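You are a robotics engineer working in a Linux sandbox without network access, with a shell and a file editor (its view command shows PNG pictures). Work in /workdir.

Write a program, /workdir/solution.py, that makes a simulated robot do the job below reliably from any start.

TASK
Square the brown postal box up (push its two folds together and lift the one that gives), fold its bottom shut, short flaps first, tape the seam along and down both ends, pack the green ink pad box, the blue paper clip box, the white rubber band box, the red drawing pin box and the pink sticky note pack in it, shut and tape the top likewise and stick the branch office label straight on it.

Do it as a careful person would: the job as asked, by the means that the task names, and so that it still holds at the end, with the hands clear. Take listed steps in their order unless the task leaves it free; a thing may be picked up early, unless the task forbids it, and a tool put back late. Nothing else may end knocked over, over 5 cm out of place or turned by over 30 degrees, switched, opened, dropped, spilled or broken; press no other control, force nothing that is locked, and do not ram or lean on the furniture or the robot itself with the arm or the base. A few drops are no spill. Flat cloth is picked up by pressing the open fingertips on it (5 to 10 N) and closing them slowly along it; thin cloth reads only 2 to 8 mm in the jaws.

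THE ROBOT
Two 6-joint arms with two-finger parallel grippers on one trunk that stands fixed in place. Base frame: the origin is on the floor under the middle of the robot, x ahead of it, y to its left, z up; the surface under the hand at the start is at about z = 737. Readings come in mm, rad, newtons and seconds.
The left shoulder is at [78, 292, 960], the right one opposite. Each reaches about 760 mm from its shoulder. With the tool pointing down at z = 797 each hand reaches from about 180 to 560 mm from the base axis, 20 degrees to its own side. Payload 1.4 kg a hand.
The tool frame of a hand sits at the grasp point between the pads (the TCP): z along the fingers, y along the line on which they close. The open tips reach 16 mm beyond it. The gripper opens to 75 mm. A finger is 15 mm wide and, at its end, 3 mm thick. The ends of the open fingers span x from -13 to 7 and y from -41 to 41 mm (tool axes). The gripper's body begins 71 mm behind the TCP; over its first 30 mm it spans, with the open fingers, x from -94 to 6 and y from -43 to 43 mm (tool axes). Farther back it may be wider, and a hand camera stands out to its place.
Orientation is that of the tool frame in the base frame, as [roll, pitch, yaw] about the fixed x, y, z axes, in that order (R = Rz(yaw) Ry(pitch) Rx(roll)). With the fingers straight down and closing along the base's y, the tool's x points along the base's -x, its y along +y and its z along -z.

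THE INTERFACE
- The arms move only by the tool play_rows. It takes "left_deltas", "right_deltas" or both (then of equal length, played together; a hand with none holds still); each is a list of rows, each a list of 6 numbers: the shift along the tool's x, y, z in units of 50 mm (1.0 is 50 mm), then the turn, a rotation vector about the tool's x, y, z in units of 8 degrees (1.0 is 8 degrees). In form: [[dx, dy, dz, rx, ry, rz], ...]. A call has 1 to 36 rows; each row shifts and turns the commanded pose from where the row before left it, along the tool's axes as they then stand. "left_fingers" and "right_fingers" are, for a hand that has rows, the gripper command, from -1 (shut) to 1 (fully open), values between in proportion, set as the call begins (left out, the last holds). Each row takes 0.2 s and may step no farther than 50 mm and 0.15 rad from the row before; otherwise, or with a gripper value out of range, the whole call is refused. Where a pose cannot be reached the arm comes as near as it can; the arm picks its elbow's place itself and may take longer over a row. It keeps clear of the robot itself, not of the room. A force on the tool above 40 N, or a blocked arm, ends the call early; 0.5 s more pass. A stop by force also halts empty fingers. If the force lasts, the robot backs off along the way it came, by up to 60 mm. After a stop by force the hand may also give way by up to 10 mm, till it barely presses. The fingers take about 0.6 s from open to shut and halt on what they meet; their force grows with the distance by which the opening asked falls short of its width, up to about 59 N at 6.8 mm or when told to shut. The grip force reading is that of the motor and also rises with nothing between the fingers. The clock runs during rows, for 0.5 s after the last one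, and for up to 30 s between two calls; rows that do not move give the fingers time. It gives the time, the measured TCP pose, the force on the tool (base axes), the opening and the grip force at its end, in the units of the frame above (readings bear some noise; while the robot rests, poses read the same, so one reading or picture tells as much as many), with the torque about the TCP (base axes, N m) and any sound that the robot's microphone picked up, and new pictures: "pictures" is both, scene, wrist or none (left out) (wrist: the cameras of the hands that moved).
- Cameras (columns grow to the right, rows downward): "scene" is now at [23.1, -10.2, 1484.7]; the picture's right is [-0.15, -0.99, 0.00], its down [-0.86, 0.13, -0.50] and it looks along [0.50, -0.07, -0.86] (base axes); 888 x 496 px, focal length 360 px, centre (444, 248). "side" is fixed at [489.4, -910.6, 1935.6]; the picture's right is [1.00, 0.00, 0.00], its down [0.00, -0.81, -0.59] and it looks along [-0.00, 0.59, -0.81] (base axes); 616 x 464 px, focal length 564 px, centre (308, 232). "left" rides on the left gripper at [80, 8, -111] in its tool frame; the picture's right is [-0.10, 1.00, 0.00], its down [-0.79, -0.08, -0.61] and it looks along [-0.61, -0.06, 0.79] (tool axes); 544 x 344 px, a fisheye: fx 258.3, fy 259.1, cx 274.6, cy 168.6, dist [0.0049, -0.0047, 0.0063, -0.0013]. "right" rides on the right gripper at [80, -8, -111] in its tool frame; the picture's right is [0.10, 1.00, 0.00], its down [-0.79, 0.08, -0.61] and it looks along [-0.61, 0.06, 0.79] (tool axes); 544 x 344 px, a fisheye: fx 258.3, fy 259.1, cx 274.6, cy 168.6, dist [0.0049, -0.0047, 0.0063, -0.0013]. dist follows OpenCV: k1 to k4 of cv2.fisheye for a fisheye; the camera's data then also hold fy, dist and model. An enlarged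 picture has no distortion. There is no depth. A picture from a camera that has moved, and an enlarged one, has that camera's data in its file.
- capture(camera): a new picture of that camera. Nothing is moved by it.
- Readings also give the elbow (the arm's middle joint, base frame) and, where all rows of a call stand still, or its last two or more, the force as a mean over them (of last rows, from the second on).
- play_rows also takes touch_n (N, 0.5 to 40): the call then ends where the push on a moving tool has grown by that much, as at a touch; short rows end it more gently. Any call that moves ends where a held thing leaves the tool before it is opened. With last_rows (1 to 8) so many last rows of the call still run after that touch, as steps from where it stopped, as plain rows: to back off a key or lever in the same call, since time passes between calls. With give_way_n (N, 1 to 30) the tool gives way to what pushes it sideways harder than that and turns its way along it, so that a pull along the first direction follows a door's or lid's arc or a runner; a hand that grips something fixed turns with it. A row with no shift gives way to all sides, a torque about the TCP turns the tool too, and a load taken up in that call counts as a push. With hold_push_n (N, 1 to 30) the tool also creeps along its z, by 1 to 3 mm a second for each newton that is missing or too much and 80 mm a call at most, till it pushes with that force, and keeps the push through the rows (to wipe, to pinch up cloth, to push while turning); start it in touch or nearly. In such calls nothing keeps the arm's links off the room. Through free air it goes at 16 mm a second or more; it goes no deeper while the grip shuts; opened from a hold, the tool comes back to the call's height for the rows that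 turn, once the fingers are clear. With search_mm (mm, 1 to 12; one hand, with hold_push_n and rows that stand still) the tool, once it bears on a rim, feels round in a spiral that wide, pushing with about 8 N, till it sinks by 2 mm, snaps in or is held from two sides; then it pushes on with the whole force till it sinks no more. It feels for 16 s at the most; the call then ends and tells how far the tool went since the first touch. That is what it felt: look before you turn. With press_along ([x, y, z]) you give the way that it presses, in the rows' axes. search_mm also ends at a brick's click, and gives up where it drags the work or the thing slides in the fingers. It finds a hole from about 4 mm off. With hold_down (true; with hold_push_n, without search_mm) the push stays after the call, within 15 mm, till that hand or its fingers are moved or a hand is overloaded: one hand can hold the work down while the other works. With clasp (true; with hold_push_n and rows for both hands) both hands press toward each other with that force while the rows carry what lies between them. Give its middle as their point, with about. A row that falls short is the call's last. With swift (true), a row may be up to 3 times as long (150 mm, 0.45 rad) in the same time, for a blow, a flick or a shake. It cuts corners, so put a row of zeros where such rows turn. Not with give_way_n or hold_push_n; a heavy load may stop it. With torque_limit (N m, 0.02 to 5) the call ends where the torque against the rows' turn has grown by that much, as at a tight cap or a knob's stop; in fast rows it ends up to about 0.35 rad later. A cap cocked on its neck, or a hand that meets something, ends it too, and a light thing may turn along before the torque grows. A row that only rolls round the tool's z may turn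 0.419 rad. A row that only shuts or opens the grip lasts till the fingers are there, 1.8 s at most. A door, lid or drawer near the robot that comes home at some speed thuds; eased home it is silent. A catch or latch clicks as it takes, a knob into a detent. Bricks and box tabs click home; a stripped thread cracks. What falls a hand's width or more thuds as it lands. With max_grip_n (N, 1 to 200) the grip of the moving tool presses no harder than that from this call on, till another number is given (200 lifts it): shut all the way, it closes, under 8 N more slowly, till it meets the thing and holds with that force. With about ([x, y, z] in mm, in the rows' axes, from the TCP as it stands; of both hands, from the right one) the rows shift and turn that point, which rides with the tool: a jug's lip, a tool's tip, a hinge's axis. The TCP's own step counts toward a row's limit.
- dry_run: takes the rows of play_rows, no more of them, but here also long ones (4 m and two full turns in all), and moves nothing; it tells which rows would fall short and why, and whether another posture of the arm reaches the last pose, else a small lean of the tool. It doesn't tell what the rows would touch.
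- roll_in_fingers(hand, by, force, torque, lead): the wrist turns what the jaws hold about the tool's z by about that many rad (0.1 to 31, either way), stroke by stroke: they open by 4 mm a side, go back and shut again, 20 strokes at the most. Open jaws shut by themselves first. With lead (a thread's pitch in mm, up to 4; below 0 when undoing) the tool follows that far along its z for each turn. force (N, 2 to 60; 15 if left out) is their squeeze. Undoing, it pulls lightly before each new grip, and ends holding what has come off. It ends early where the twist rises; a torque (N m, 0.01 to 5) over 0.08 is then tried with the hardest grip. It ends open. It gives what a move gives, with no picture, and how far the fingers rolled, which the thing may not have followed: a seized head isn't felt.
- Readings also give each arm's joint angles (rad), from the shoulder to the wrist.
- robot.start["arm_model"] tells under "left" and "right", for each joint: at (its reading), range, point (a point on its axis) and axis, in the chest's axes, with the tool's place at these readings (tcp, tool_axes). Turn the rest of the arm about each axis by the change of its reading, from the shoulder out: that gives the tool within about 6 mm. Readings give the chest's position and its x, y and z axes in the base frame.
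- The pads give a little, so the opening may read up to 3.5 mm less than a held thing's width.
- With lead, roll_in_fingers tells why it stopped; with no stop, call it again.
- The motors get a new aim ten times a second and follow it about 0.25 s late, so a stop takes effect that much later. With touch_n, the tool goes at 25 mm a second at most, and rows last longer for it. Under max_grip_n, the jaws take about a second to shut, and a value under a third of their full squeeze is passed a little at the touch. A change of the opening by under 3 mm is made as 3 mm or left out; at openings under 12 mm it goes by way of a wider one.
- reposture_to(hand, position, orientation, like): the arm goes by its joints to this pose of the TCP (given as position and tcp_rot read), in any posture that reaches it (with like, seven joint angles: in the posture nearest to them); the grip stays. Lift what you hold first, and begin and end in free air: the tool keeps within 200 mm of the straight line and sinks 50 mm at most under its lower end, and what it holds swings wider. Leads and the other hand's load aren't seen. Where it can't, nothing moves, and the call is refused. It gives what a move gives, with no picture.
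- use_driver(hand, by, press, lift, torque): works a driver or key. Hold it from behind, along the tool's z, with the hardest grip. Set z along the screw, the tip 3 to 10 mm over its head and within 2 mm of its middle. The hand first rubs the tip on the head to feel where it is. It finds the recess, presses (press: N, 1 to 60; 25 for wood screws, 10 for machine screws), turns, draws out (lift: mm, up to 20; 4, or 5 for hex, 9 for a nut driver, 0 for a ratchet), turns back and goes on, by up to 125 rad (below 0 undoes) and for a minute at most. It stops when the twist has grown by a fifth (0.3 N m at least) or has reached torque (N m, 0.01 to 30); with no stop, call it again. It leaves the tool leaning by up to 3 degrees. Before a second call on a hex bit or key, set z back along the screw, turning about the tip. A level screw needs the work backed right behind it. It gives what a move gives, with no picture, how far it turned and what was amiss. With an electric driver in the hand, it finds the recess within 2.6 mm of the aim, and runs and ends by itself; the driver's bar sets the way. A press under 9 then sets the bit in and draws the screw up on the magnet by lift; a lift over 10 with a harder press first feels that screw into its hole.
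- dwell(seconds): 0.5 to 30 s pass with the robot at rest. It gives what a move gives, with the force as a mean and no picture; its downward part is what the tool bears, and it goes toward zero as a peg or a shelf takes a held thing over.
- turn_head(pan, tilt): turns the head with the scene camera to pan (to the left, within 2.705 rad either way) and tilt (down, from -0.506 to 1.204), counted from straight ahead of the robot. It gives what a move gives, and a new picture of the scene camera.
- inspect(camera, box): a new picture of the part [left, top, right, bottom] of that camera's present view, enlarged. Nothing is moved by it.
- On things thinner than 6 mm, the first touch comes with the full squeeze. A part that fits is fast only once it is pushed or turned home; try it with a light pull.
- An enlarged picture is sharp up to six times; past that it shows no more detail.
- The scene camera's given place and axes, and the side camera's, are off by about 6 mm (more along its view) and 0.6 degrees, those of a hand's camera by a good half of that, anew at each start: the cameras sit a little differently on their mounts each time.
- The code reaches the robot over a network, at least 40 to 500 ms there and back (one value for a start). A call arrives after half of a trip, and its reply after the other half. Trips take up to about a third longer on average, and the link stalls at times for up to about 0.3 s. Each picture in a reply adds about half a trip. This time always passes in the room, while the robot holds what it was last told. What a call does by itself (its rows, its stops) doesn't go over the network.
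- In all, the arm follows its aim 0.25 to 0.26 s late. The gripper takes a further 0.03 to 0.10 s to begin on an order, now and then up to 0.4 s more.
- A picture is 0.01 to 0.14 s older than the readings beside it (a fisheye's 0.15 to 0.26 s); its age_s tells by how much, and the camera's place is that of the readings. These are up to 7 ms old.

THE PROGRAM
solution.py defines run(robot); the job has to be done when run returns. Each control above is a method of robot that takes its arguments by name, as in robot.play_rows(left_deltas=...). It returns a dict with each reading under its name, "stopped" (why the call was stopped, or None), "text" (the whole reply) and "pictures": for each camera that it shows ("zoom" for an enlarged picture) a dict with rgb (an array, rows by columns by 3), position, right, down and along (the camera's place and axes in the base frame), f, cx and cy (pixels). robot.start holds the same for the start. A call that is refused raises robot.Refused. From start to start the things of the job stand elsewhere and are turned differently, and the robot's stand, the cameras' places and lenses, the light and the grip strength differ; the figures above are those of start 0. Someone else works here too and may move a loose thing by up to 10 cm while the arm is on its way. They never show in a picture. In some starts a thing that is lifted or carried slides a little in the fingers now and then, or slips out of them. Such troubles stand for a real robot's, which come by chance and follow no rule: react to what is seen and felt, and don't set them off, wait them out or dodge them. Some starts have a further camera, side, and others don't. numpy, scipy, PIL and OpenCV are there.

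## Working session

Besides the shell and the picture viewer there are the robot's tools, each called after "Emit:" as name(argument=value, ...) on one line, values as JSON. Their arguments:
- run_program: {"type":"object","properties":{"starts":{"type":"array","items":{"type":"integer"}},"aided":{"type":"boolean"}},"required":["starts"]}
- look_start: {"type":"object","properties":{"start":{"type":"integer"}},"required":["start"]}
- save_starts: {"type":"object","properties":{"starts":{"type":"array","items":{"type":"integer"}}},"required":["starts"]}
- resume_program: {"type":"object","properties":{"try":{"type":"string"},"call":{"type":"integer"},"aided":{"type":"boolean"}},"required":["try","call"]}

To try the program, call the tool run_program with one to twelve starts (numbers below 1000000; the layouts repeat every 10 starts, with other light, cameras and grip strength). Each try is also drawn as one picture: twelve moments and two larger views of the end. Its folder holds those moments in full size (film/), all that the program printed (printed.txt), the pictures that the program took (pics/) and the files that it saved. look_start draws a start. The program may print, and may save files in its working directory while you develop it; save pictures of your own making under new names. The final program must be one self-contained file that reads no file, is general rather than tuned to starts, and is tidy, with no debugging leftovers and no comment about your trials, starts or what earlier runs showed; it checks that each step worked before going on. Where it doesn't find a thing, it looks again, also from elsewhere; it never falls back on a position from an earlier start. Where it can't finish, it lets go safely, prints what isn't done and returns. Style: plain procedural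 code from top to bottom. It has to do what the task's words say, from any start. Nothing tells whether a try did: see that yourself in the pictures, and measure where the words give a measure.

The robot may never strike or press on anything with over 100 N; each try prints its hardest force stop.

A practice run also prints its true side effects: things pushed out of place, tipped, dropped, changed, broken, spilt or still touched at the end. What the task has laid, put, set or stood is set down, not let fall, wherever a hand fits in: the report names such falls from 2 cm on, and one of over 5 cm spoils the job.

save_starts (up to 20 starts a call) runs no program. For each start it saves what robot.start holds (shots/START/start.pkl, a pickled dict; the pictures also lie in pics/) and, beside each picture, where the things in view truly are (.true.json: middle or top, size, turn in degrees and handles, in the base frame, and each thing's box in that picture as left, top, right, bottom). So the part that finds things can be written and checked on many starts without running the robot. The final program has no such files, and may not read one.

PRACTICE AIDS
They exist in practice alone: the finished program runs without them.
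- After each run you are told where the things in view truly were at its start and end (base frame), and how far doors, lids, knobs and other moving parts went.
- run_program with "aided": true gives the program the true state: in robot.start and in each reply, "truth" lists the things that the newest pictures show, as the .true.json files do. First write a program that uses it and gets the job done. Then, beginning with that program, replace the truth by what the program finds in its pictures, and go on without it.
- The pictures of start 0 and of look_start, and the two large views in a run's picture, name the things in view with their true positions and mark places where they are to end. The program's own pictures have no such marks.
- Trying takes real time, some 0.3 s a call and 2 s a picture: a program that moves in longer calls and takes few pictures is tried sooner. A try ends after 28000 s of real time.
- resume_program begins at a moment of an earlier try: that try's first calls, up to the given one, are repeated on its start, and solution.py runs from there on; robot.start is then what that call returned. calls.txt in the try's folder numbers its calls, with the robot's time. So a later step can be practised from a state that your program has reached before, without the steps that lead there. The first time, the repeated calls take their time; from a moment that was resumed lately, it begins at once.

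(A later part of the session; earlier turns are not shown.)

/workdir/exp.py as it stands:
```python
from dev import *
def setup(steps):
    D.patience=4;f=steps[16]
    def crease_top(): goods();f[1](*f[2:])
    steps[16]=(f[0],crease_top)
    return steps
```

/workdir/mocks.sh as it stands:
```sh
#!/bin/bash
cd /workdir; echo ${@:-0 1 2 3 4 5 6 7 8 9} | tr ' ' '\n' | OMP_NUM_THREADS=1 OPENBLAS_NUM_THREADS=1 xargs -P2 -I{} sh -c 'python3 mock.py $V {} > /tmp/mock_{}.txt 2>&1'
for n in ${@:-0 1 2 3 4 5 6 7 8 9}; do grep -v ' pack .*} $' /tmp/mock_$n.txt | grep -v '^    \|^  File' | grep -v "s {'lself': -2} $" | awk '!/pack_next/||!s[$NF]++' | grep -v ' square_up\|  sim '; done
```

```bash
cd /workdir && cat mock.py && cat dev.py
```

```text
"""kinematic mock of the whole job on the true layouts: python3 mock.py [-v] layouts..."""
from off import *
import json,io
V='-v' in sys.argv
def truth(n):
    T={}
    for m in(n,n+10,n+20,n+30):
        for f in glob.glob(f'/workdir/shots/{m}/pics/*.true.json'):
            j=json.load(open(f))
            for t in (j if isinstance(j,list) else j['things']): T.setdefault(t['name'].replace('brown postal box ',''),t)
    return T
LAY={0:(417,-60,-99,359,-502,-75),1:(568,119,-65,605,-331,-74),2:(469,143,-76,580,-300,-52),3:(478,71,-102,406,-366,-100),4:(556,168,-80,691,-254,-83),5:(402,53,-83,471,-401,-57),6:(457,-46,-87,492,-503,-90),7:(441,-59,-105,344,-509,-75),8:(458,-89,-111,320,-496,-99),9:(481,-118,-94,451,-566,-80)}
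M=SimpleNamespace()
def why(covers):
    r={'arms':between(*covers['left'],*covers['right']).min()}
    for h,(c,ra) in covers.items():
        r[h[0]+'self']=between(c[:,:10],ra[:10],c[:,14:],ra[14:]).min()
        for n in S.solids:
            k=slice(4,23) if n=='box' or n in M.touch else slice(4,None)
            for so in S.solids[n]:
                if n=='box' and M.nobox: continue
                r[h[0]+':'+n[:6]]=min(r.get(h[0]+':'+n[:6],99),(distance(so,c[:,k])-ra[k]).min())
    return r
def play(paths,**o):
    S.heard+='rip';M.rows+=max(map(len,paths.values()))+3.5;M.calls+=1;S.reply=[];cov={}
    for h in HANDS:
        a=paths.get(h,[S.arm[h].aim]);q,m=joints_for(h,a);cov[h]=cover(h,q,[x.gap for x in a])
        i=m.argmin();j=np.minimum(q[i]-JOINT_MIN,JOINT_MAX-q[i]);k=h[0]+(f'q{j.argmin()+1}' if j.min()<=m[i] else 'reach');M.r[k]=min(M.r.get(k,99),m[i])
        S.arm[h].q,S.arm[h].aim=q[-1],a[-1]
        if a[-1].gap is not None: M.was[h]=S.arm[h].gap or M.was[h];S.arm[h].gap=a[-1].gap
    for k,v in why(cov).items(): M.r[k]=min(M.r.get(k,99),v)
job.play=play;job.settle=lambda *a,**k:None;job.feel=lambda h,at=None:S.arm[h].aim;job.close_up=lambda *a:None
job.look_from=lambda g:(job.travel({**{h:resting(h) for h in HANDS if not S.arm[h].load},**g}),[])[1];job.fit_box=lambda v,l,*a:(l[0]>50 and note_box(angles=90*WALLS),True)[1];job.find=lambda t,*a,**k:S.place[t.name]
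off_fit=job.fit;job.fit=lambda v,s,g,*a:Fit(g,1,1);D.trace=False;job.gap=lambda h:3 if M.was[h] in(44,36) else 21.8 if h=='right' else M.was[h]-20
for name in ('bare_stretches','check_tape','check_packed','check_label','check_feeder'): setattr(job,name,lambda *a,**k:None)
job.line_up=lambda :[[[aim_on(S.box.place+vec(0,0,middle(S.box)+47.3,0),a) for a in l] for l in h] for h in (FIRST_HALF,SECOND_HALF)]
job.whiteness=lambda *a:1
def setup(n):
    T=truth(n);vars(S).clear();S.table=T['green ink pad box']['centre'][2]-19;S.place={};S.box_seen=0;S.heard='';S.rubbing=None;S.squeeze=18;S.random=np.random.default_rng(0);S.reply=1;L=LAY[n];M.was={h:75 for h in HANDS}
    S.solids={"robot": solids_of([PLATFORM, MAST], np.zeros(4))}
    S.arm={h:SimpleNamespace(error=USUAL_ERROR,load=None,gap=75,heading=np.zeros(6),q=vec(*SURVEY[-1])) for h in HANDS}
    for h in HANDS: p=posture(h,S.arm[h].q);S.arm[h].aim=Aim(p.p,p.R,at=NIL)
    for g in GOODS: t=T[g.name];job.note(g,vec(*t['centre'][:2],S.table+8,wrap(t['yaw']+90,180)))
    G={0:(357,-327,-9),1:(577,-171,13),4:(603,-110,15),6:(447,-336,2),8:(382,-359,-10),9:(448,-388,-5)}.get(n,(*spot_on(vec(*L[:2],0,L[2]+90),vec(0,-280,0))[:2],L[2]+90));t=T.get('red tape gun',dict(centre=G,yaw=G[2]));job.note(GUN,vec(*t['centre'][:2],S.table,t['yaw']));job.note(LABEL,vec(*L[3:5],S.table,L[5]+90))
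    c=vec(*L[:2],S.table,L[2]+90);S.box=SimpleNamespace(place=np.r_[spot_on(c,75*Y),c[3]],lying=True,lower_flaps=0,angles=2*WALLS);note_box();note_homes()
    g=np.array([S.place[x.name] for x in GOODS]);S.solids['wall']=solids_of([(0,410,2000,400,-500,1000)],g.mean(0))
    S.solids['card']=solids_of([(300,0,200,460,0,100),(340,0,200,460,0,200),(380,0,200,460,0,290)],c)
class E(float):
    def __repr__(s): return '%d%s'%(max(s,-99),s.why)
    def __add__(s,o): return mk(float(s)+o,s.why)
def mk(v,w): e=E(v);e.why=w;return e
_rate=job.rate
def rate(paths,touching=(),choice=None,load=None):
    P=_rate(paths,touching,choice,load);r={};cov={}
    for h,a in paths.items():
        q,m=joints_for(h,a);i=m.argmin();j=np.minimum(q[i]-JOINT_MIN,JOINT_MAX-q[i]);k=j.argmin()
        r[h[0]+(f'q{k+1}'+'-+'[int(q[i,k]>(JOINT_MIN+JOINT_MAX)[k]/2)] if j.min()<=m[i] else 'reach')+f'@{i}']=m[i]-1
        if P.ease<-15 and m.min()<-15: break
        cov[h]=c,ra=cover(h,q,[x.gap for x in a],load if h=='right' else None)
        def put(n,v): r[f'{h[0]}:{n}@{v.argmin()}']=v.min()
        put('self',between(c[:,:10],ra[:10],c[:,14:],ra[14:]));c,ra=c[:,4:],ra[4:]
        for n in S.solids:
            if n not in touching: put(n[:3],np.min([(distance(s,c)-ra).min(1) for s in S.solids[n]],0))
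        put('table',(c[...,2]-ra-S.table)[:,ra>(9 if 'table' in touching else 0)].min(1))
    if len(cov)==2: put('arms',between(*cov['left'],*cov['right']))
    return P._replace(ease=mk(P.ease,min(r,key=r.get)))
job.rate=rate
def room(box,poses):
    low,high=extent(box);B=np.array([c+((low+high)/2+LATTICE*(high-low)/2-middle(box)*Z)@R.T for c,R in poses]);b=B[-1]
    r={n[:4]:min(distance(s,B).min() for s in S.solids[n])-5 for n in S.solids if n!='box'};r['edge']=within_table(b[[0,4,30,34,-35,-31,-5,-1]])+45
    k=min(r,key=r.get);return mk(r[k],k)
job.box_room=room
def boxat(x,y,yaw,lower=0,angles=90*WALLS): return SimpleNamespace(place=vec(x,y,S.table,yaw),lying=False,lower_flaps=lower,angles=angles)
def at(n,i): vars(S).clear();vars(S).update(pickle.load(open(f'/tmp/m_{n}_{i}.pkl','rb')))
def bare():
    for n in list(S.solids):
        if n!='robot': del S.solids[n]
if __name__=='__main__':
  for n in [int(a) for a in sys.argv[1:] if a!='-v'] or range(10):
    setup(n);M.rows=M.calls=0;print('L',n,S.home.round());t0=time.time()
    for i,(name,fn,*a) in list(enumerate(STEPS))[1:]:
        pickle.dump(vars(S),open(f'/tmp/m_{n}_{i}.pkl','wb'));M.r={};M.touch=[GUN.name] if 'gun' in fn.__name__ or 'tape' in fn.__name__ else [];M.nobox=any(k in fn.__name__ for k in('pack','fold_','square','stand','overt','set_for','turn_f','turn_b','tape'));t=time.time();err=''
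        try:
            with contextlib.redirect_stdout(io.StringIO()) as o: fn(*a)
        except Failed as e: err='FAILED '+str(e)[:20]+' @'+','.join(f.name for f in traceback.extract_tb(e.__traceback__)[2:-1])+' '
        err+=' '.join(dict.fromkeys(l.split()[-1] for l in o.getvalue().split('\n') if 'ease' in l))
        low={k:int(v) for k,v in M.r.items() if v<-2.9 and not ('pack_n' in fn.__name__ and k[2:5] in 'pin whi blu red gre')}
        if V or low or err: print(f'  {i} {fn.__name__} {(S.box.place-S.home)[[0,1,3]].round().astype(int)} {time.time()-t:.0f}s',low or '',err)
        if 'FAILED' in err: break
    print(f'  sim {M.rows*.2:.0f}s calls {M.calls} cpu {time.time()-t0:.0f}s')
"""dev harness: runs job.STEPS with truth logging, state pickles (auto resume) and hooks from exp.py"""
import sys,os,glob,pickle,contextlib,traceback,shutil,time,copy
import job
from job import *
from PIL import Image
np.set_printoptions(precision=1,suppress=True,linewidth=220)
D=SimpleNamespace(n=0,T={},k=0,heard=[],t=0)
class Proxy:
    def __init__(s,r): s.r=r;s.start=r.start;s.Refused=r.Refused
    def __getattr__(s,name):
        def f(**k):
            r=getattr(s.r,name)(**k);D.n+=1;note(r)
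            if r.get('stopped'): print(D.n,'STOPPED',r['stopped'])
            odd=[l for l in r['text'].split('\n') if 'reach' in l or 'short' in l or 'clear' in l]
            if odd: print(D.n,'TEXT',odd)
            if r.get('heard'): D.heard.append((D.n,r['heard']))
            return r
        return f
def note(r):
    if 'time_s' in r: D.t=r['time_s'];D.m=D.n
    for t in r.get('truth',[]) or []: D.T[t['name'].replace('brown postal box ','')]=dict(t,n=D.n)
def save(i):
    pickle.dump((vars(D),{k:v for k,v in vars(S).items() if k!='robot' and (k!='views' or i==1)},i),open(f'state_{i:02d}_{D.n}_t{D.t}.pkl','wb'))
def main(robot):
    import exp
    P=Proxy(robot);first=0;t=robot.start.get('time_s',1)
    if t>0:
        fs=[f for f in glob.glob('/workdir/runs/*/state_*_t*.pkl') if abs(float(f.split('_t')[-1][:-4])-t)<.06]
        for f in sorted(fs,key=os.path.getmtime)[::-1]:
            d,s,first=pickle.load(open(f,'rb'))
            if 'left_position' not in robot.start or norm(vec(*s['reply']['left_position'])-robot.start['left_position'])<3: break
        vars(D).update(d);D.n=getattr(D,'m',D.n-1);S.box_seen=None;S.heard='';S.rubbing=None;S.squeeze=18;S.random=np.random.default_rng(0);vars(S).update(s);S.robot=P;D.k=0;print('resumed',f)
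    else: note(robot.start);D.first=robot.start['pictures'];job.begin(P)
    steps=exp.setup(list(job.STEPS))
    for i,(name,fn,*a) in enumerate(steps):
        if i<first: continue
        if i>first: save(i)
        print(f'== {i} {fn.__name__} call {getattr(D,"m",D.n)} t {D.t}')
        if not job.carried_out(name,fn,*a): return print('GAVE UP')
    save(len(steps));print('== end call',D.m,'t',D.t)
def run(robot):
    shutil.copy('/workdir/exp.py','exp.txt');shutil.copy('/workdir/job.py','job.txt')
    with open('out.txt','w',buffering=1) as f, contextlib.redirect_stdout(f):
        try: main(robot)
        except SystemError: print('ENOUGH Error')
        except Exception: print(D.n,D.t,''.join(traceback.format_exc().splitlines(True)[7:])[-400:])
        if D.heard: print('heard',*[f"{n}:{str(h).replace(', ','').replace('rip','r')}" for n,h in D.heard][-20:])
PARTS={'brown postal box':('centre',(0,0,-76.7)),'back wall':('centre',(0,0,76.7)),'right wall':('centre',(111.7,0,0)),'left wall':('centre',(-111.7,0,0))}
for _e,_s in (('bottom',-1),('top',1)):
    PARTS.update({f'front {_e} flap':('pivot',(0,45.5*_s,-76.7)),f'back {_e} flap':('pivot',(0,45.5*_s,76.7)),f'right {_e} flap':('pivot',(111.7,41.5*_s,0)),f'left {_e} flap':('pivot',(-111.7,41.5*_s,0))})
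def boxpose(age=2):
    k=[n for n in PARTS if n in D.T and D.T[n]['n']>=D.n-age and PARTS[n][0] in D.T[n]]
    if len(k)<3: return None
    th=shear();a=np.array([PARTS[n][1] for n in k],float);b=np.array([D.T[n][PARTS[n][0]] for n in k])
    h=np.clip(a[:,2]+75,0,150);e=a[:,0]-np.clip(a[:,0],-110,110);a[:,0]+=h*cos(th)+e*(sin(th)-1);a[:,2]+=h*(sin(th)-1)-e*cos(th)
    R=Rotation.align_vectors(b-b.mean(0),a-a.mean(0))[0].as_matrix()
    return b.mean(0)-R@a.mean(0),R
def shear():
    c=[(D.T[n]['n'],180-D.T[n]['now'] if n=='back wall' else D.T[n]['now']) for n in('back wall','left wall','right wall') if n in D.T];return max(c)[1] if c else 90
def boxline(age=2):
    o=''.join(' '+''.join(w[0] for w in n.split()[:2])+'=%d'%D.T[n]['now'] for n in sorted(D.T,key=lambda n:n.split()[::-1]) if 'flap' in n and D.T[n]['n']>=D.n-age and abs(D.T[n]['now'])>2.5);b=boxpose(age)
    if not b: return '?'+o
    d=(b[0]-S.box.place[:3]-middle(S.box)*Z)@turn(Z,S.box.place[3]);tilt=np.degrees(np.arccos(min(1,abs(b[1][2]).max())))
    return '%s yaw%+.1f'%(d,wrap(azimuth(b[1][:,0])+90-S.box.place[3],180))+(' TILT%.0f'%tilt if tilt>1.5 else '')+' w=%d'%shear()+o
def snap(name,point=None,radius=170,cam=None):
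    pics=D.first;cam=cam or('side' if 'side' in pics else 'scene');point=S.box.place[:3]+(middle(S.box)+25)*Z if point is None else point
    if cam=='side' and cam not in S.view: S.view[cam]=view_of(pics[cam],cam)
    v=job.close_up(cam,point,radius);Image.fromarray(v.rgb).save(f'{D.n:03d}_{name.replace(" ","_")}.png');return v
def goods():
    b=boxpose(9)
    if b: print('  goods',*[f"{g.name[:2]}{((D.T[g.name]['centre']-b[0])@turn(Z,S.box.place[3])+vec(0,0,47.3)).round().astype(int)}" for g in GOODS if norm(D.T[g.name]['centre']-b[0])<130])
def trace(name):
    if not D.trace: return
    snap(name);print(D.n,name,boxline(0),'|',*[f'{h[0]}{(feel(h).p-S.arm[h].aim.p).round().astype(int)}F{feel(h).force.round().astype(int)}' for h in HANDS if norm(S.arm[h].aim.force)>0],roller() if S.arm['right'].load else '')
def troubled():
    D.k+=1;print(D.n,'  in',*[f.name for f in traceback.extract_tb(sys.exc_info()[2])[1:]]);trace('trouble')
    if D.k>getattr(D,'patience',3): raise SystemError('enough')
job.troubled=troubled;job.trace=trace;D.trace=True
_fit_box=job.fit_box
def fit_box(views,*a):
    before=copy.deepcopy(S.box);r=_fit_box(views,*a)
    if hasattr(S,'robot'):
        print(D.n,'   true',boxline());pickle.dump((views,a,before,S.table,copy.deepcopy(D.T),D.n),open(f'fit_{D.n:03d}.pkl','wb'))
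    return r
job.fit_box=fit_box
job.Slot.__new__.__defaults__=(0,)
def roller():
    g=D.T.get('red tape gun');b=boxpose(0)
    if not g or g['n']<D.n or not b: return ''
    ax=b[1][:,2]*np.sign(b[1][:,2]@level(S.box.place[3]));R=turn(Z,azimuth(ax));c=(g['centre']-b[0])@R;h=(g['handles'][0]-b[0])@R
    lean=atan2((h-c)[1],(h-c)[2])-10.7;G=axes(-X,-cos(lean)*Z-sin(lean)*Y);r=c+G@vec(141.5,-50.5,0)-47.3*Z
    return 'roller %.0f %.0f %.0f lean %.0f tilt %d gap %.1f'%(c[0]+(c-h)[0]*1.5,r[1],r[2],lean,g['tilt'],gap('right'))
```

```bash
cd /workdir && cat src/80_label.py src/90_main.py
```

```text
# ---------------------------------------------------------------- labelling
# Aims are in the label's frame. It is taken by the end that overhangs its feeder.

def label_grip(heading, roll, dip):
    point = vec(-41 - min(abs(heading) / 6, 7), -20 * sin(heading) ** 3, LABEL_HEIGHT + 1)
    return Aim(point, turn(Y, dip) @ pointing(heading, 0, roll), NIL, TIP - 3 * X, 30)


def dip_of(grip):
    """By how much a grip bends the label's end up."""
    return np.degrees(np.arccos(abs(grip.R[2, 1])))


def peeling(grip):
    return [shifted(grip, vec(-32, 0, 12)), grip] + [opened(shifted(grip, vec(x, 0, z)), 0) for x, z in ((0, 25), (-10, 60), (-20, 130))]


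def laying(grip):
    """The label's free end comes down first; the fingers then slide off the other end."""
    slopes = np.linspace(dip_of(grip) + 14, dip_of(grip) / 3.5, 3)
    down = [opened(shifted(grip, vec(96 * (1 - cos(slope)), 0, 96 * sin(slope))), 0) for slope in slopes]
    return [over(down[0], 35), *down] + [opened(shifted(down[-1], vec(x, 0, z)), 10) for x, z in ((0, 0), (-32, 0), (-36, 25))]


def hanging_label(grip):
    """The label's two halves as they droop from the fingers, in the tool's frame."""
    slopes = dip_of(grip) + vec(8, 21)[:, None]
    spine = np.cumsum([NIL, *(57 - grip.p[0]) / 2 * (cos(slopes) * X - sin(slopes) * Z)], 0)
    return np.array([(a - 38 * Y, b - 38 * Y, b + 38 * Y, a + 38 * Y) for a, b in zip(spine, spine[1:])]) @ grip.R + grip.at


def dabbing(place, tool, along, across):
    """Shut fingertips press on spots all over the label, from its free end on."""
    spots = [(35, 8), *itertools.product(np.linspace(49, -49, along), np.linspace(28, -28, across))]
    return [Aim(spot_on(place, vec(x, y, LABEL_HEIGHT + 1)), tool, -6 * Z, TIP + 5 * X, 0) for x, y in spots]


def label_place(box, spin=90):
    """The label goes lengthwise on the far flap."""
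    return np.r_[spot_on(box.place, vec(34, 0, 95 - LABEL_HEIGHT)), box.place[3] + spin]


def plan_labelling(box):
    """The ways of laying the label and of pressing it down; the choice is the grips in taking and in laying it."""
    def picking(grip):
        plan = rate(paths_on(S.place[LABEL.name], {"right": peeling(grip)}), (LABEL.name, "box"), grip)
        return plan._replace(ease=min(plan.ease, room_beside(box_solid(box), plan.paths)))

    def putting(grip, place):
        plan = rate(paths_on(place, {"right": laying(grip)}), ("box",), (place, grip))
        return plan._replace(ease=min(plan.ease, room_beside(box_solid(box), plan.paths) + 12))

    def plan(*style):
        grips = [label_grip(*style, dip) for dip in (24, 34, 44, 52)]
        places = [label_place(box, spin) for spin in (90, -90)]
        pick, put = easiest(map(picking, grips)), easiest(itertools.starmap(putting, itertools.product(grips, places)))
        if min(pick.ease, put.ease) < -4:
            return Plan(min(pick.ease, put.ease), {})
        dabs = (dabbing(put.choice[0], pointing(*pose), 2, 2) for pose in by_preference((-60, -30, -90, 0, -120, 30), (55, 42, 30)))
        dab = easiest(rate({"left": aims, "right": put.paths["right"][3:4] + [resting("right")] * 4}, ("box",)) for aims in dabs)
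        S.style = style, dip_of(pick.choice), dip_of(put.choice[1]), put.choice[0][3] - box.place[3]  # DEV
        return Plan(min(pick.ease, put.ease, dab.ease), {**dab.paths, **put.paths}, (pick.choice, put.choice[1]))
    # Coming from the side, the fingers' broad backs have to face away from the feeder.
    styles = itertools.product(sorted(range(-77, 78, 7), key=abs), (90, -90))
    return easiest(plan(heading, roll) for heading, roll in styles if heading * roll < 45 * 90)


def take_label():
    look_for(LABEL, "right")
    look_at_box()
    bring_box(azimuth(S.home) + 15, plan_labelling, enough=0)
    _, S.labelling, (first_grip, grip) = feasible(plan_labelling(S.box))
    print("   style", S.style)  # DEV
    reach_for(LABEL, "right", first_grip, peeling(first_grip)[0].p - first_grip.p + 45 * Z)
    way = [aim_on(S.place[LABEL.name], aim) for aim in peeling(first_grip)]
    move({"right": way[:2]}, mm=10)
    settle("right")
    fingers("right", 0, rows=5, max_grip_n=200)
    corners = hanging_label(grip)[:, 1:3].reshape(-1, 3)
    S.arm["right"].load = Load(LABEL, grip, 0, NIL, np.c_[corners, [15] * len(corners)])
    move({"right": way[2:]}, mm=8)


def whiteness(views, points):
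    """How much these points look like the label's paper, in the view that shows them best."""
    papers = [cv2.dilate(np.float32(likeness(view, WHITE) * ~arm_mask(view)), np.ones((7, 7))) for view in views]
    return max(sample(paper, project(view, points[None])).mean() for view, paper in zip(views, papers))


def lay_label():
    arm = S.arm["right"]
    if not arm.load:
        take_label()
    faces, way, pressing = hanging_label(arm.load.grip), S.labelling["right"], S.labelling["left"][0]
    travel({"right": way[0], "left": resting("left")}, pace=0.7)
    tool = feel("right", NIL)
    blank = tool.p + (0.8 * faces[:, 1:3] + 0.2 * faces.mean((0, 1))).reshape(-1, 3) @ tool.R.T
    views = [close_up("scene", blank.mean(0), 130)]
    with contextlib.suppress(Failed):  # where the left hand has no room, the scene camera's picture has to do
        views += look_at({"left": blank.mean(0)}, 220)
    values, _, quality = seat_in_jaws(views, faces, vec(10, 10, 10, 20))
    print("   label seat", values[4:], "q %.2f white %.2f" % (quality, whiteness(views, blank)))  # DEV
    S.label_views = views, tool, arm.load.grip  # DEV
    trace("label")  # DEV
    if whiteness(views, blank) < 0.3:
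        arm.load = None
        raise Failed("the label is not in the fingers")
    way = [reseated(aim, values[4:] * (quality > 0.25 and abs(values[7]) > 2)) for aim in way]
    move({"right": way[:4]}, mm=7)
    arm.load = None
    with contextlib.suppress(Failed):  # the free end sticks by now, pressed or not
        travel({"left": over(pressing, 50)}, rest=0)
        move({"left": [over(pressing, 0), pressing]}, mm=10)
    move({"right": way[4:5]}, rest=2)
    move({"right": way[5:]}, mm=7)
    move({"left": [over(S.arm["left"].aim, rise) for rise in (0, 40)]})


def check_label():
    """See that the label lies straight on the box; returns its place."""
    for attempt in range(3):
        centre = spot_on(label_place(S.box), LABEL_HEIGHT * Z)
        views = look_at({hand: centre for hand in HANDS}, 300, attempt) + [close_up("scene", centre, 220)]
        place = find(LABEL, views, label_place(S.box)[:3], 70) if fit_box(views, RIGID) else None
        trace("labelled")  # DEV
        if place is not None and abs(wrap(place[3] - S.box.place[3], 90)) < 10:
            return place
    raise Failed("the label is not seen to lie straight on the box")


def press_label():
    place = check_label()
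    dabs = (dabbing(place, pointing(*pose), 7, 4) for pose in by_preference((-30, -60, 0, -90), (65, 55, 42, 30)))
    first, *spots = feasible(easiest(rate({"left": aims}, ("box",)) for aims in dabs)).paths["left"]
    travel({"left": over(first, 50), "right": resting("right")})
    strokes = [aim for spot in spots for aim in (over(spot, 7), over(spot, 0), spot, spot, over(spot, 7))]
    move({"left": strokes + [over(spots[-1], 50)]}, mm=20)
    check_label()
# ---------------------------------------------------------------- the job

PLATFORM, MAST = (-36, 0, 412, 860, 0, 870), (-10, 0, 90, 90, 0, 1500)


def begin(robot):
    S.robot, S.reply, S.scene_error = robot, robot.start, NO_ERROR
    S.arm = {hand: SimpleNamespace(error=USUAL_ERROR, load=None, gap=gap(hand), heading=np.zeros(6),
                                   sent=Aim(*read_pose(hand), at=NIL)) for hand in HANDS}
    for hand in HANDS:
        take_over(hand)
    S.view = {camera: view_of(robot.start["pictures"][camera], camera) for camera in HANDS + ("scene",)}
    S.table = 825  # until the table has been seen, keep well above it and short of its far half
    S.solids = {"robot": solids_of([PLATFORM, MAST], np.zeros(4)),
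                "card": solids_of([(750, 0, 400, 900, 0, 1020)], np.zeros(4))}
    S.place, S.box_seen, S.heard = {}, None, ""
    S.random, S.squeeze = np.random.default_rng(0), 18


def let_go(kept=LABEL):
    """After a mishap, take the hands off the box, and put back what they still hold unless it is to be kept."""
    for hand in HANDS:
        arm, now = S.arm[hand], shifted(feel(hand, NIL), NIL)
        if arm.load and arm.load.thing is not LABEL and gap(hand) < 10:
            S.place[arm.load.thing.name] = np.r_[now.p[:2], S.table, 0]
            arm.load = None
        way = [opened(now, 0 if arm.load else min(75, gap(hand) + 12))]
        while len(way) < 14 and clearance({hand: cover(hand, joints_for(hand, way[-1:])[0])})[0] < 15:
            steps = [shifted(way[-1], 15 * unit(Z - back * now.R[:, 2])) for back in sorted((0, 0.7, 2), reverse=len(way) < 3)]
            way.append(easiest((rate({hand: [step]}, S.solids.keys() - {"robot"}, step) for step in steps), enough=2).choice)
        move({hand: way[:1] + list(itertools.takewhile(lambda aim: joints_for(hand, [aim])[1][0] > 0, way[1:]))}, mm=12)
    for hand in HANDS:
        if S.arm[hand].load and S.arm[hand].load.thing is not kept:
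            put_back(hand)


def withdraw():
    let_go(kept=None)
    travel({hand: resting(hand) for hand in HANDS})


def stand_up():
    if S.box.lying:
        carry(place_for(azimuth(S.home), (), 90).choice if S.box.lower_flaps else place_for(azimuth(S.home), FOLDING, 90).choice, 90)
    if S.box.lying:
        raise Failed("the box still lies on its side")


def turn_for_taping():
    bring_box(azimuth(S.home) + 55, plan_taping)


def overturn():
    if not S.box.lower_flaps:
        bring_box(azimuth(S.home) + 20, lambda box: plan_overturning(box, box.place))
        carry(place_for(S.box.place[3], (), 180).choice, 180)
    stand_up()
    if not S.box.lower_flaps:
        raise Failed("the box still stands bottom up")


def set_for_packing():
    S.packing = packing_order()
    bring_box(azimuth(S.home), plan_all_packing)


def shutting(end):
    return [(f"creasing the right {end} flap", crease_short_flap, "right", "left"),
            (f"creasing the left {end} flap", crease_short_flap, "left", "right"),
            (f"folding the near {end} flap", fold_near_flap),
            (f"folding the far {end} flap", fold_far_flap),
            (f"turning the box for taping its {end}", turn_for_taping),
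            (f"taping the {end}", tape_seam)]


STEPS = [("looking round", survey),
         ("squaring the box up", square_up),
         ("standing it bottom up", stand_up),
         *shutting("bottom"),
         ("turning the box over", overturn),
         ("setting it for packing", set_for_packing),
         *[(f"packing thing {index + 1} of {len(GOODS)}", pack_next) for index in range(len(GOODS))],
         *shutting("top"),
         ("putting the tape gun back", put_gun_home),
         ("laying the label on", lay_label),
         ("pressing the label down", press_label)]
ATTEMPTS = 6


def recover(name, mishap):
    """Tell of a mishap and get the hands clear."""
    print(f"Trouble with {name}: {mishap}.")
    troubled()  # DEV
    for _ in range(3):
        try:
            return let_go()
        except (Failed, S.robot.Refused) as further:
            print(f"Trouble with letting go: {further}.")


def carried_out(name, step, *arguments):
    """Try a step until it has worked. Tells whether it did."""
    for _ in range(ATTEMPTS):
        try:
            step(*arguments)
            return True
        except (Failed, S.robot.Refused) as mishap:
            recover(name, mishap)
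    return False


def run(robot):
    begin(robot)
    undone, stuck = [], False
    for name, step, *arguments in STEPS:
        if stuck or not carried_out(name, step, *arguments):
            undone.append(name)
            stuck = stuck or step is not put_gun_home
    carried_out("taking the hands away", withdraw)
    print("Not done: " + "; ".join(undone) + "." if undone else "The parcel is packed, taped and labelled.")
```

```bash
cd /workdir && time ./mocks.sh | grep -v "16 crease.*box\|label.*branch"
```

```text
L 0 [417. -60. 736.  -9.]
  20 turn_for_taping [  6 -12  51] 16s  1r:car@1
  21 tape_seam [  6 -12  51] 2s  1r:car@1
Traceback (most recent call last):
TypeError: 'NoneType' object is not subscriptable
L 1 [568. 119. 744.  25.]
  20 turn_for_taping [ -25 -114   34] 6s  4rreach@10
Traceback (most recent call last):
TypeError: 'NoneType' object is not subscriptable
L 2 [469. 143. 748.  14.]
Traceback (most recent call last):
TypeError: 'NoneType' object is not subscriptable
L 3 [478.  71. 750. -12.]
Traceback (most recent call last):
TypeError: 'NoneType' object is not subscriptable
L 4 [556. 168. 730.  10.]
  2 stand_up [ -94 -106   -2] 14s  1lq4-@0
  3 crease_short_flap [ -94 -106   -2] 5s  4rreach@0
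  4 crease_short_flap [ -94 -106   -2] 0s  4rreach@0
  5 fold_near_flap [ -94 -106   -2] 1s  4rreach@0
  7 turn_for_taping [ -45 -106   58] 13s  4tape
  9 overturn [ 37  55 -11] 5s  4lq5-@8
Traceback (most recent call last):
TypeError: 'NoneType' object is not subscriptable
L 5 [402.  53. 732.   7.]
  2 stand_up [-42 -42 -13] 27s  4r:rob@0
  7 turn_for_taping [ 29 -73  54] 7s  4rq3+@0
Traceback (most recent call last):
TypeError: 'NoneType' object is not subscriptable
L 6 [457. -46. 742.   3.]
Traceback (most recent call last):
TypeError: 'NoneType' object is not subscriptable
L 7 [441. -59. 730. -15.]
  20 turn_for_taping [-16 -60  54] 27s  2r:car@1
  21 tape_seam [-16 -60  54] 2s  2r:car@1
Traceback (most recent call last):
TypeError: 'NoneType' object is not subscriptable
L 8 [458. -89. 734. -21.]
Traceback (most recent call last):
TypeError: 'NoneType' object is not subscriptable
L 9 [ 481. -118.  739.   -4.]
Traceback (most recent call last):
TypeError: 'NoneType' object is not subscriptable
real	5m4.363s
user	9m8.500s
sys	0m12.532s
```

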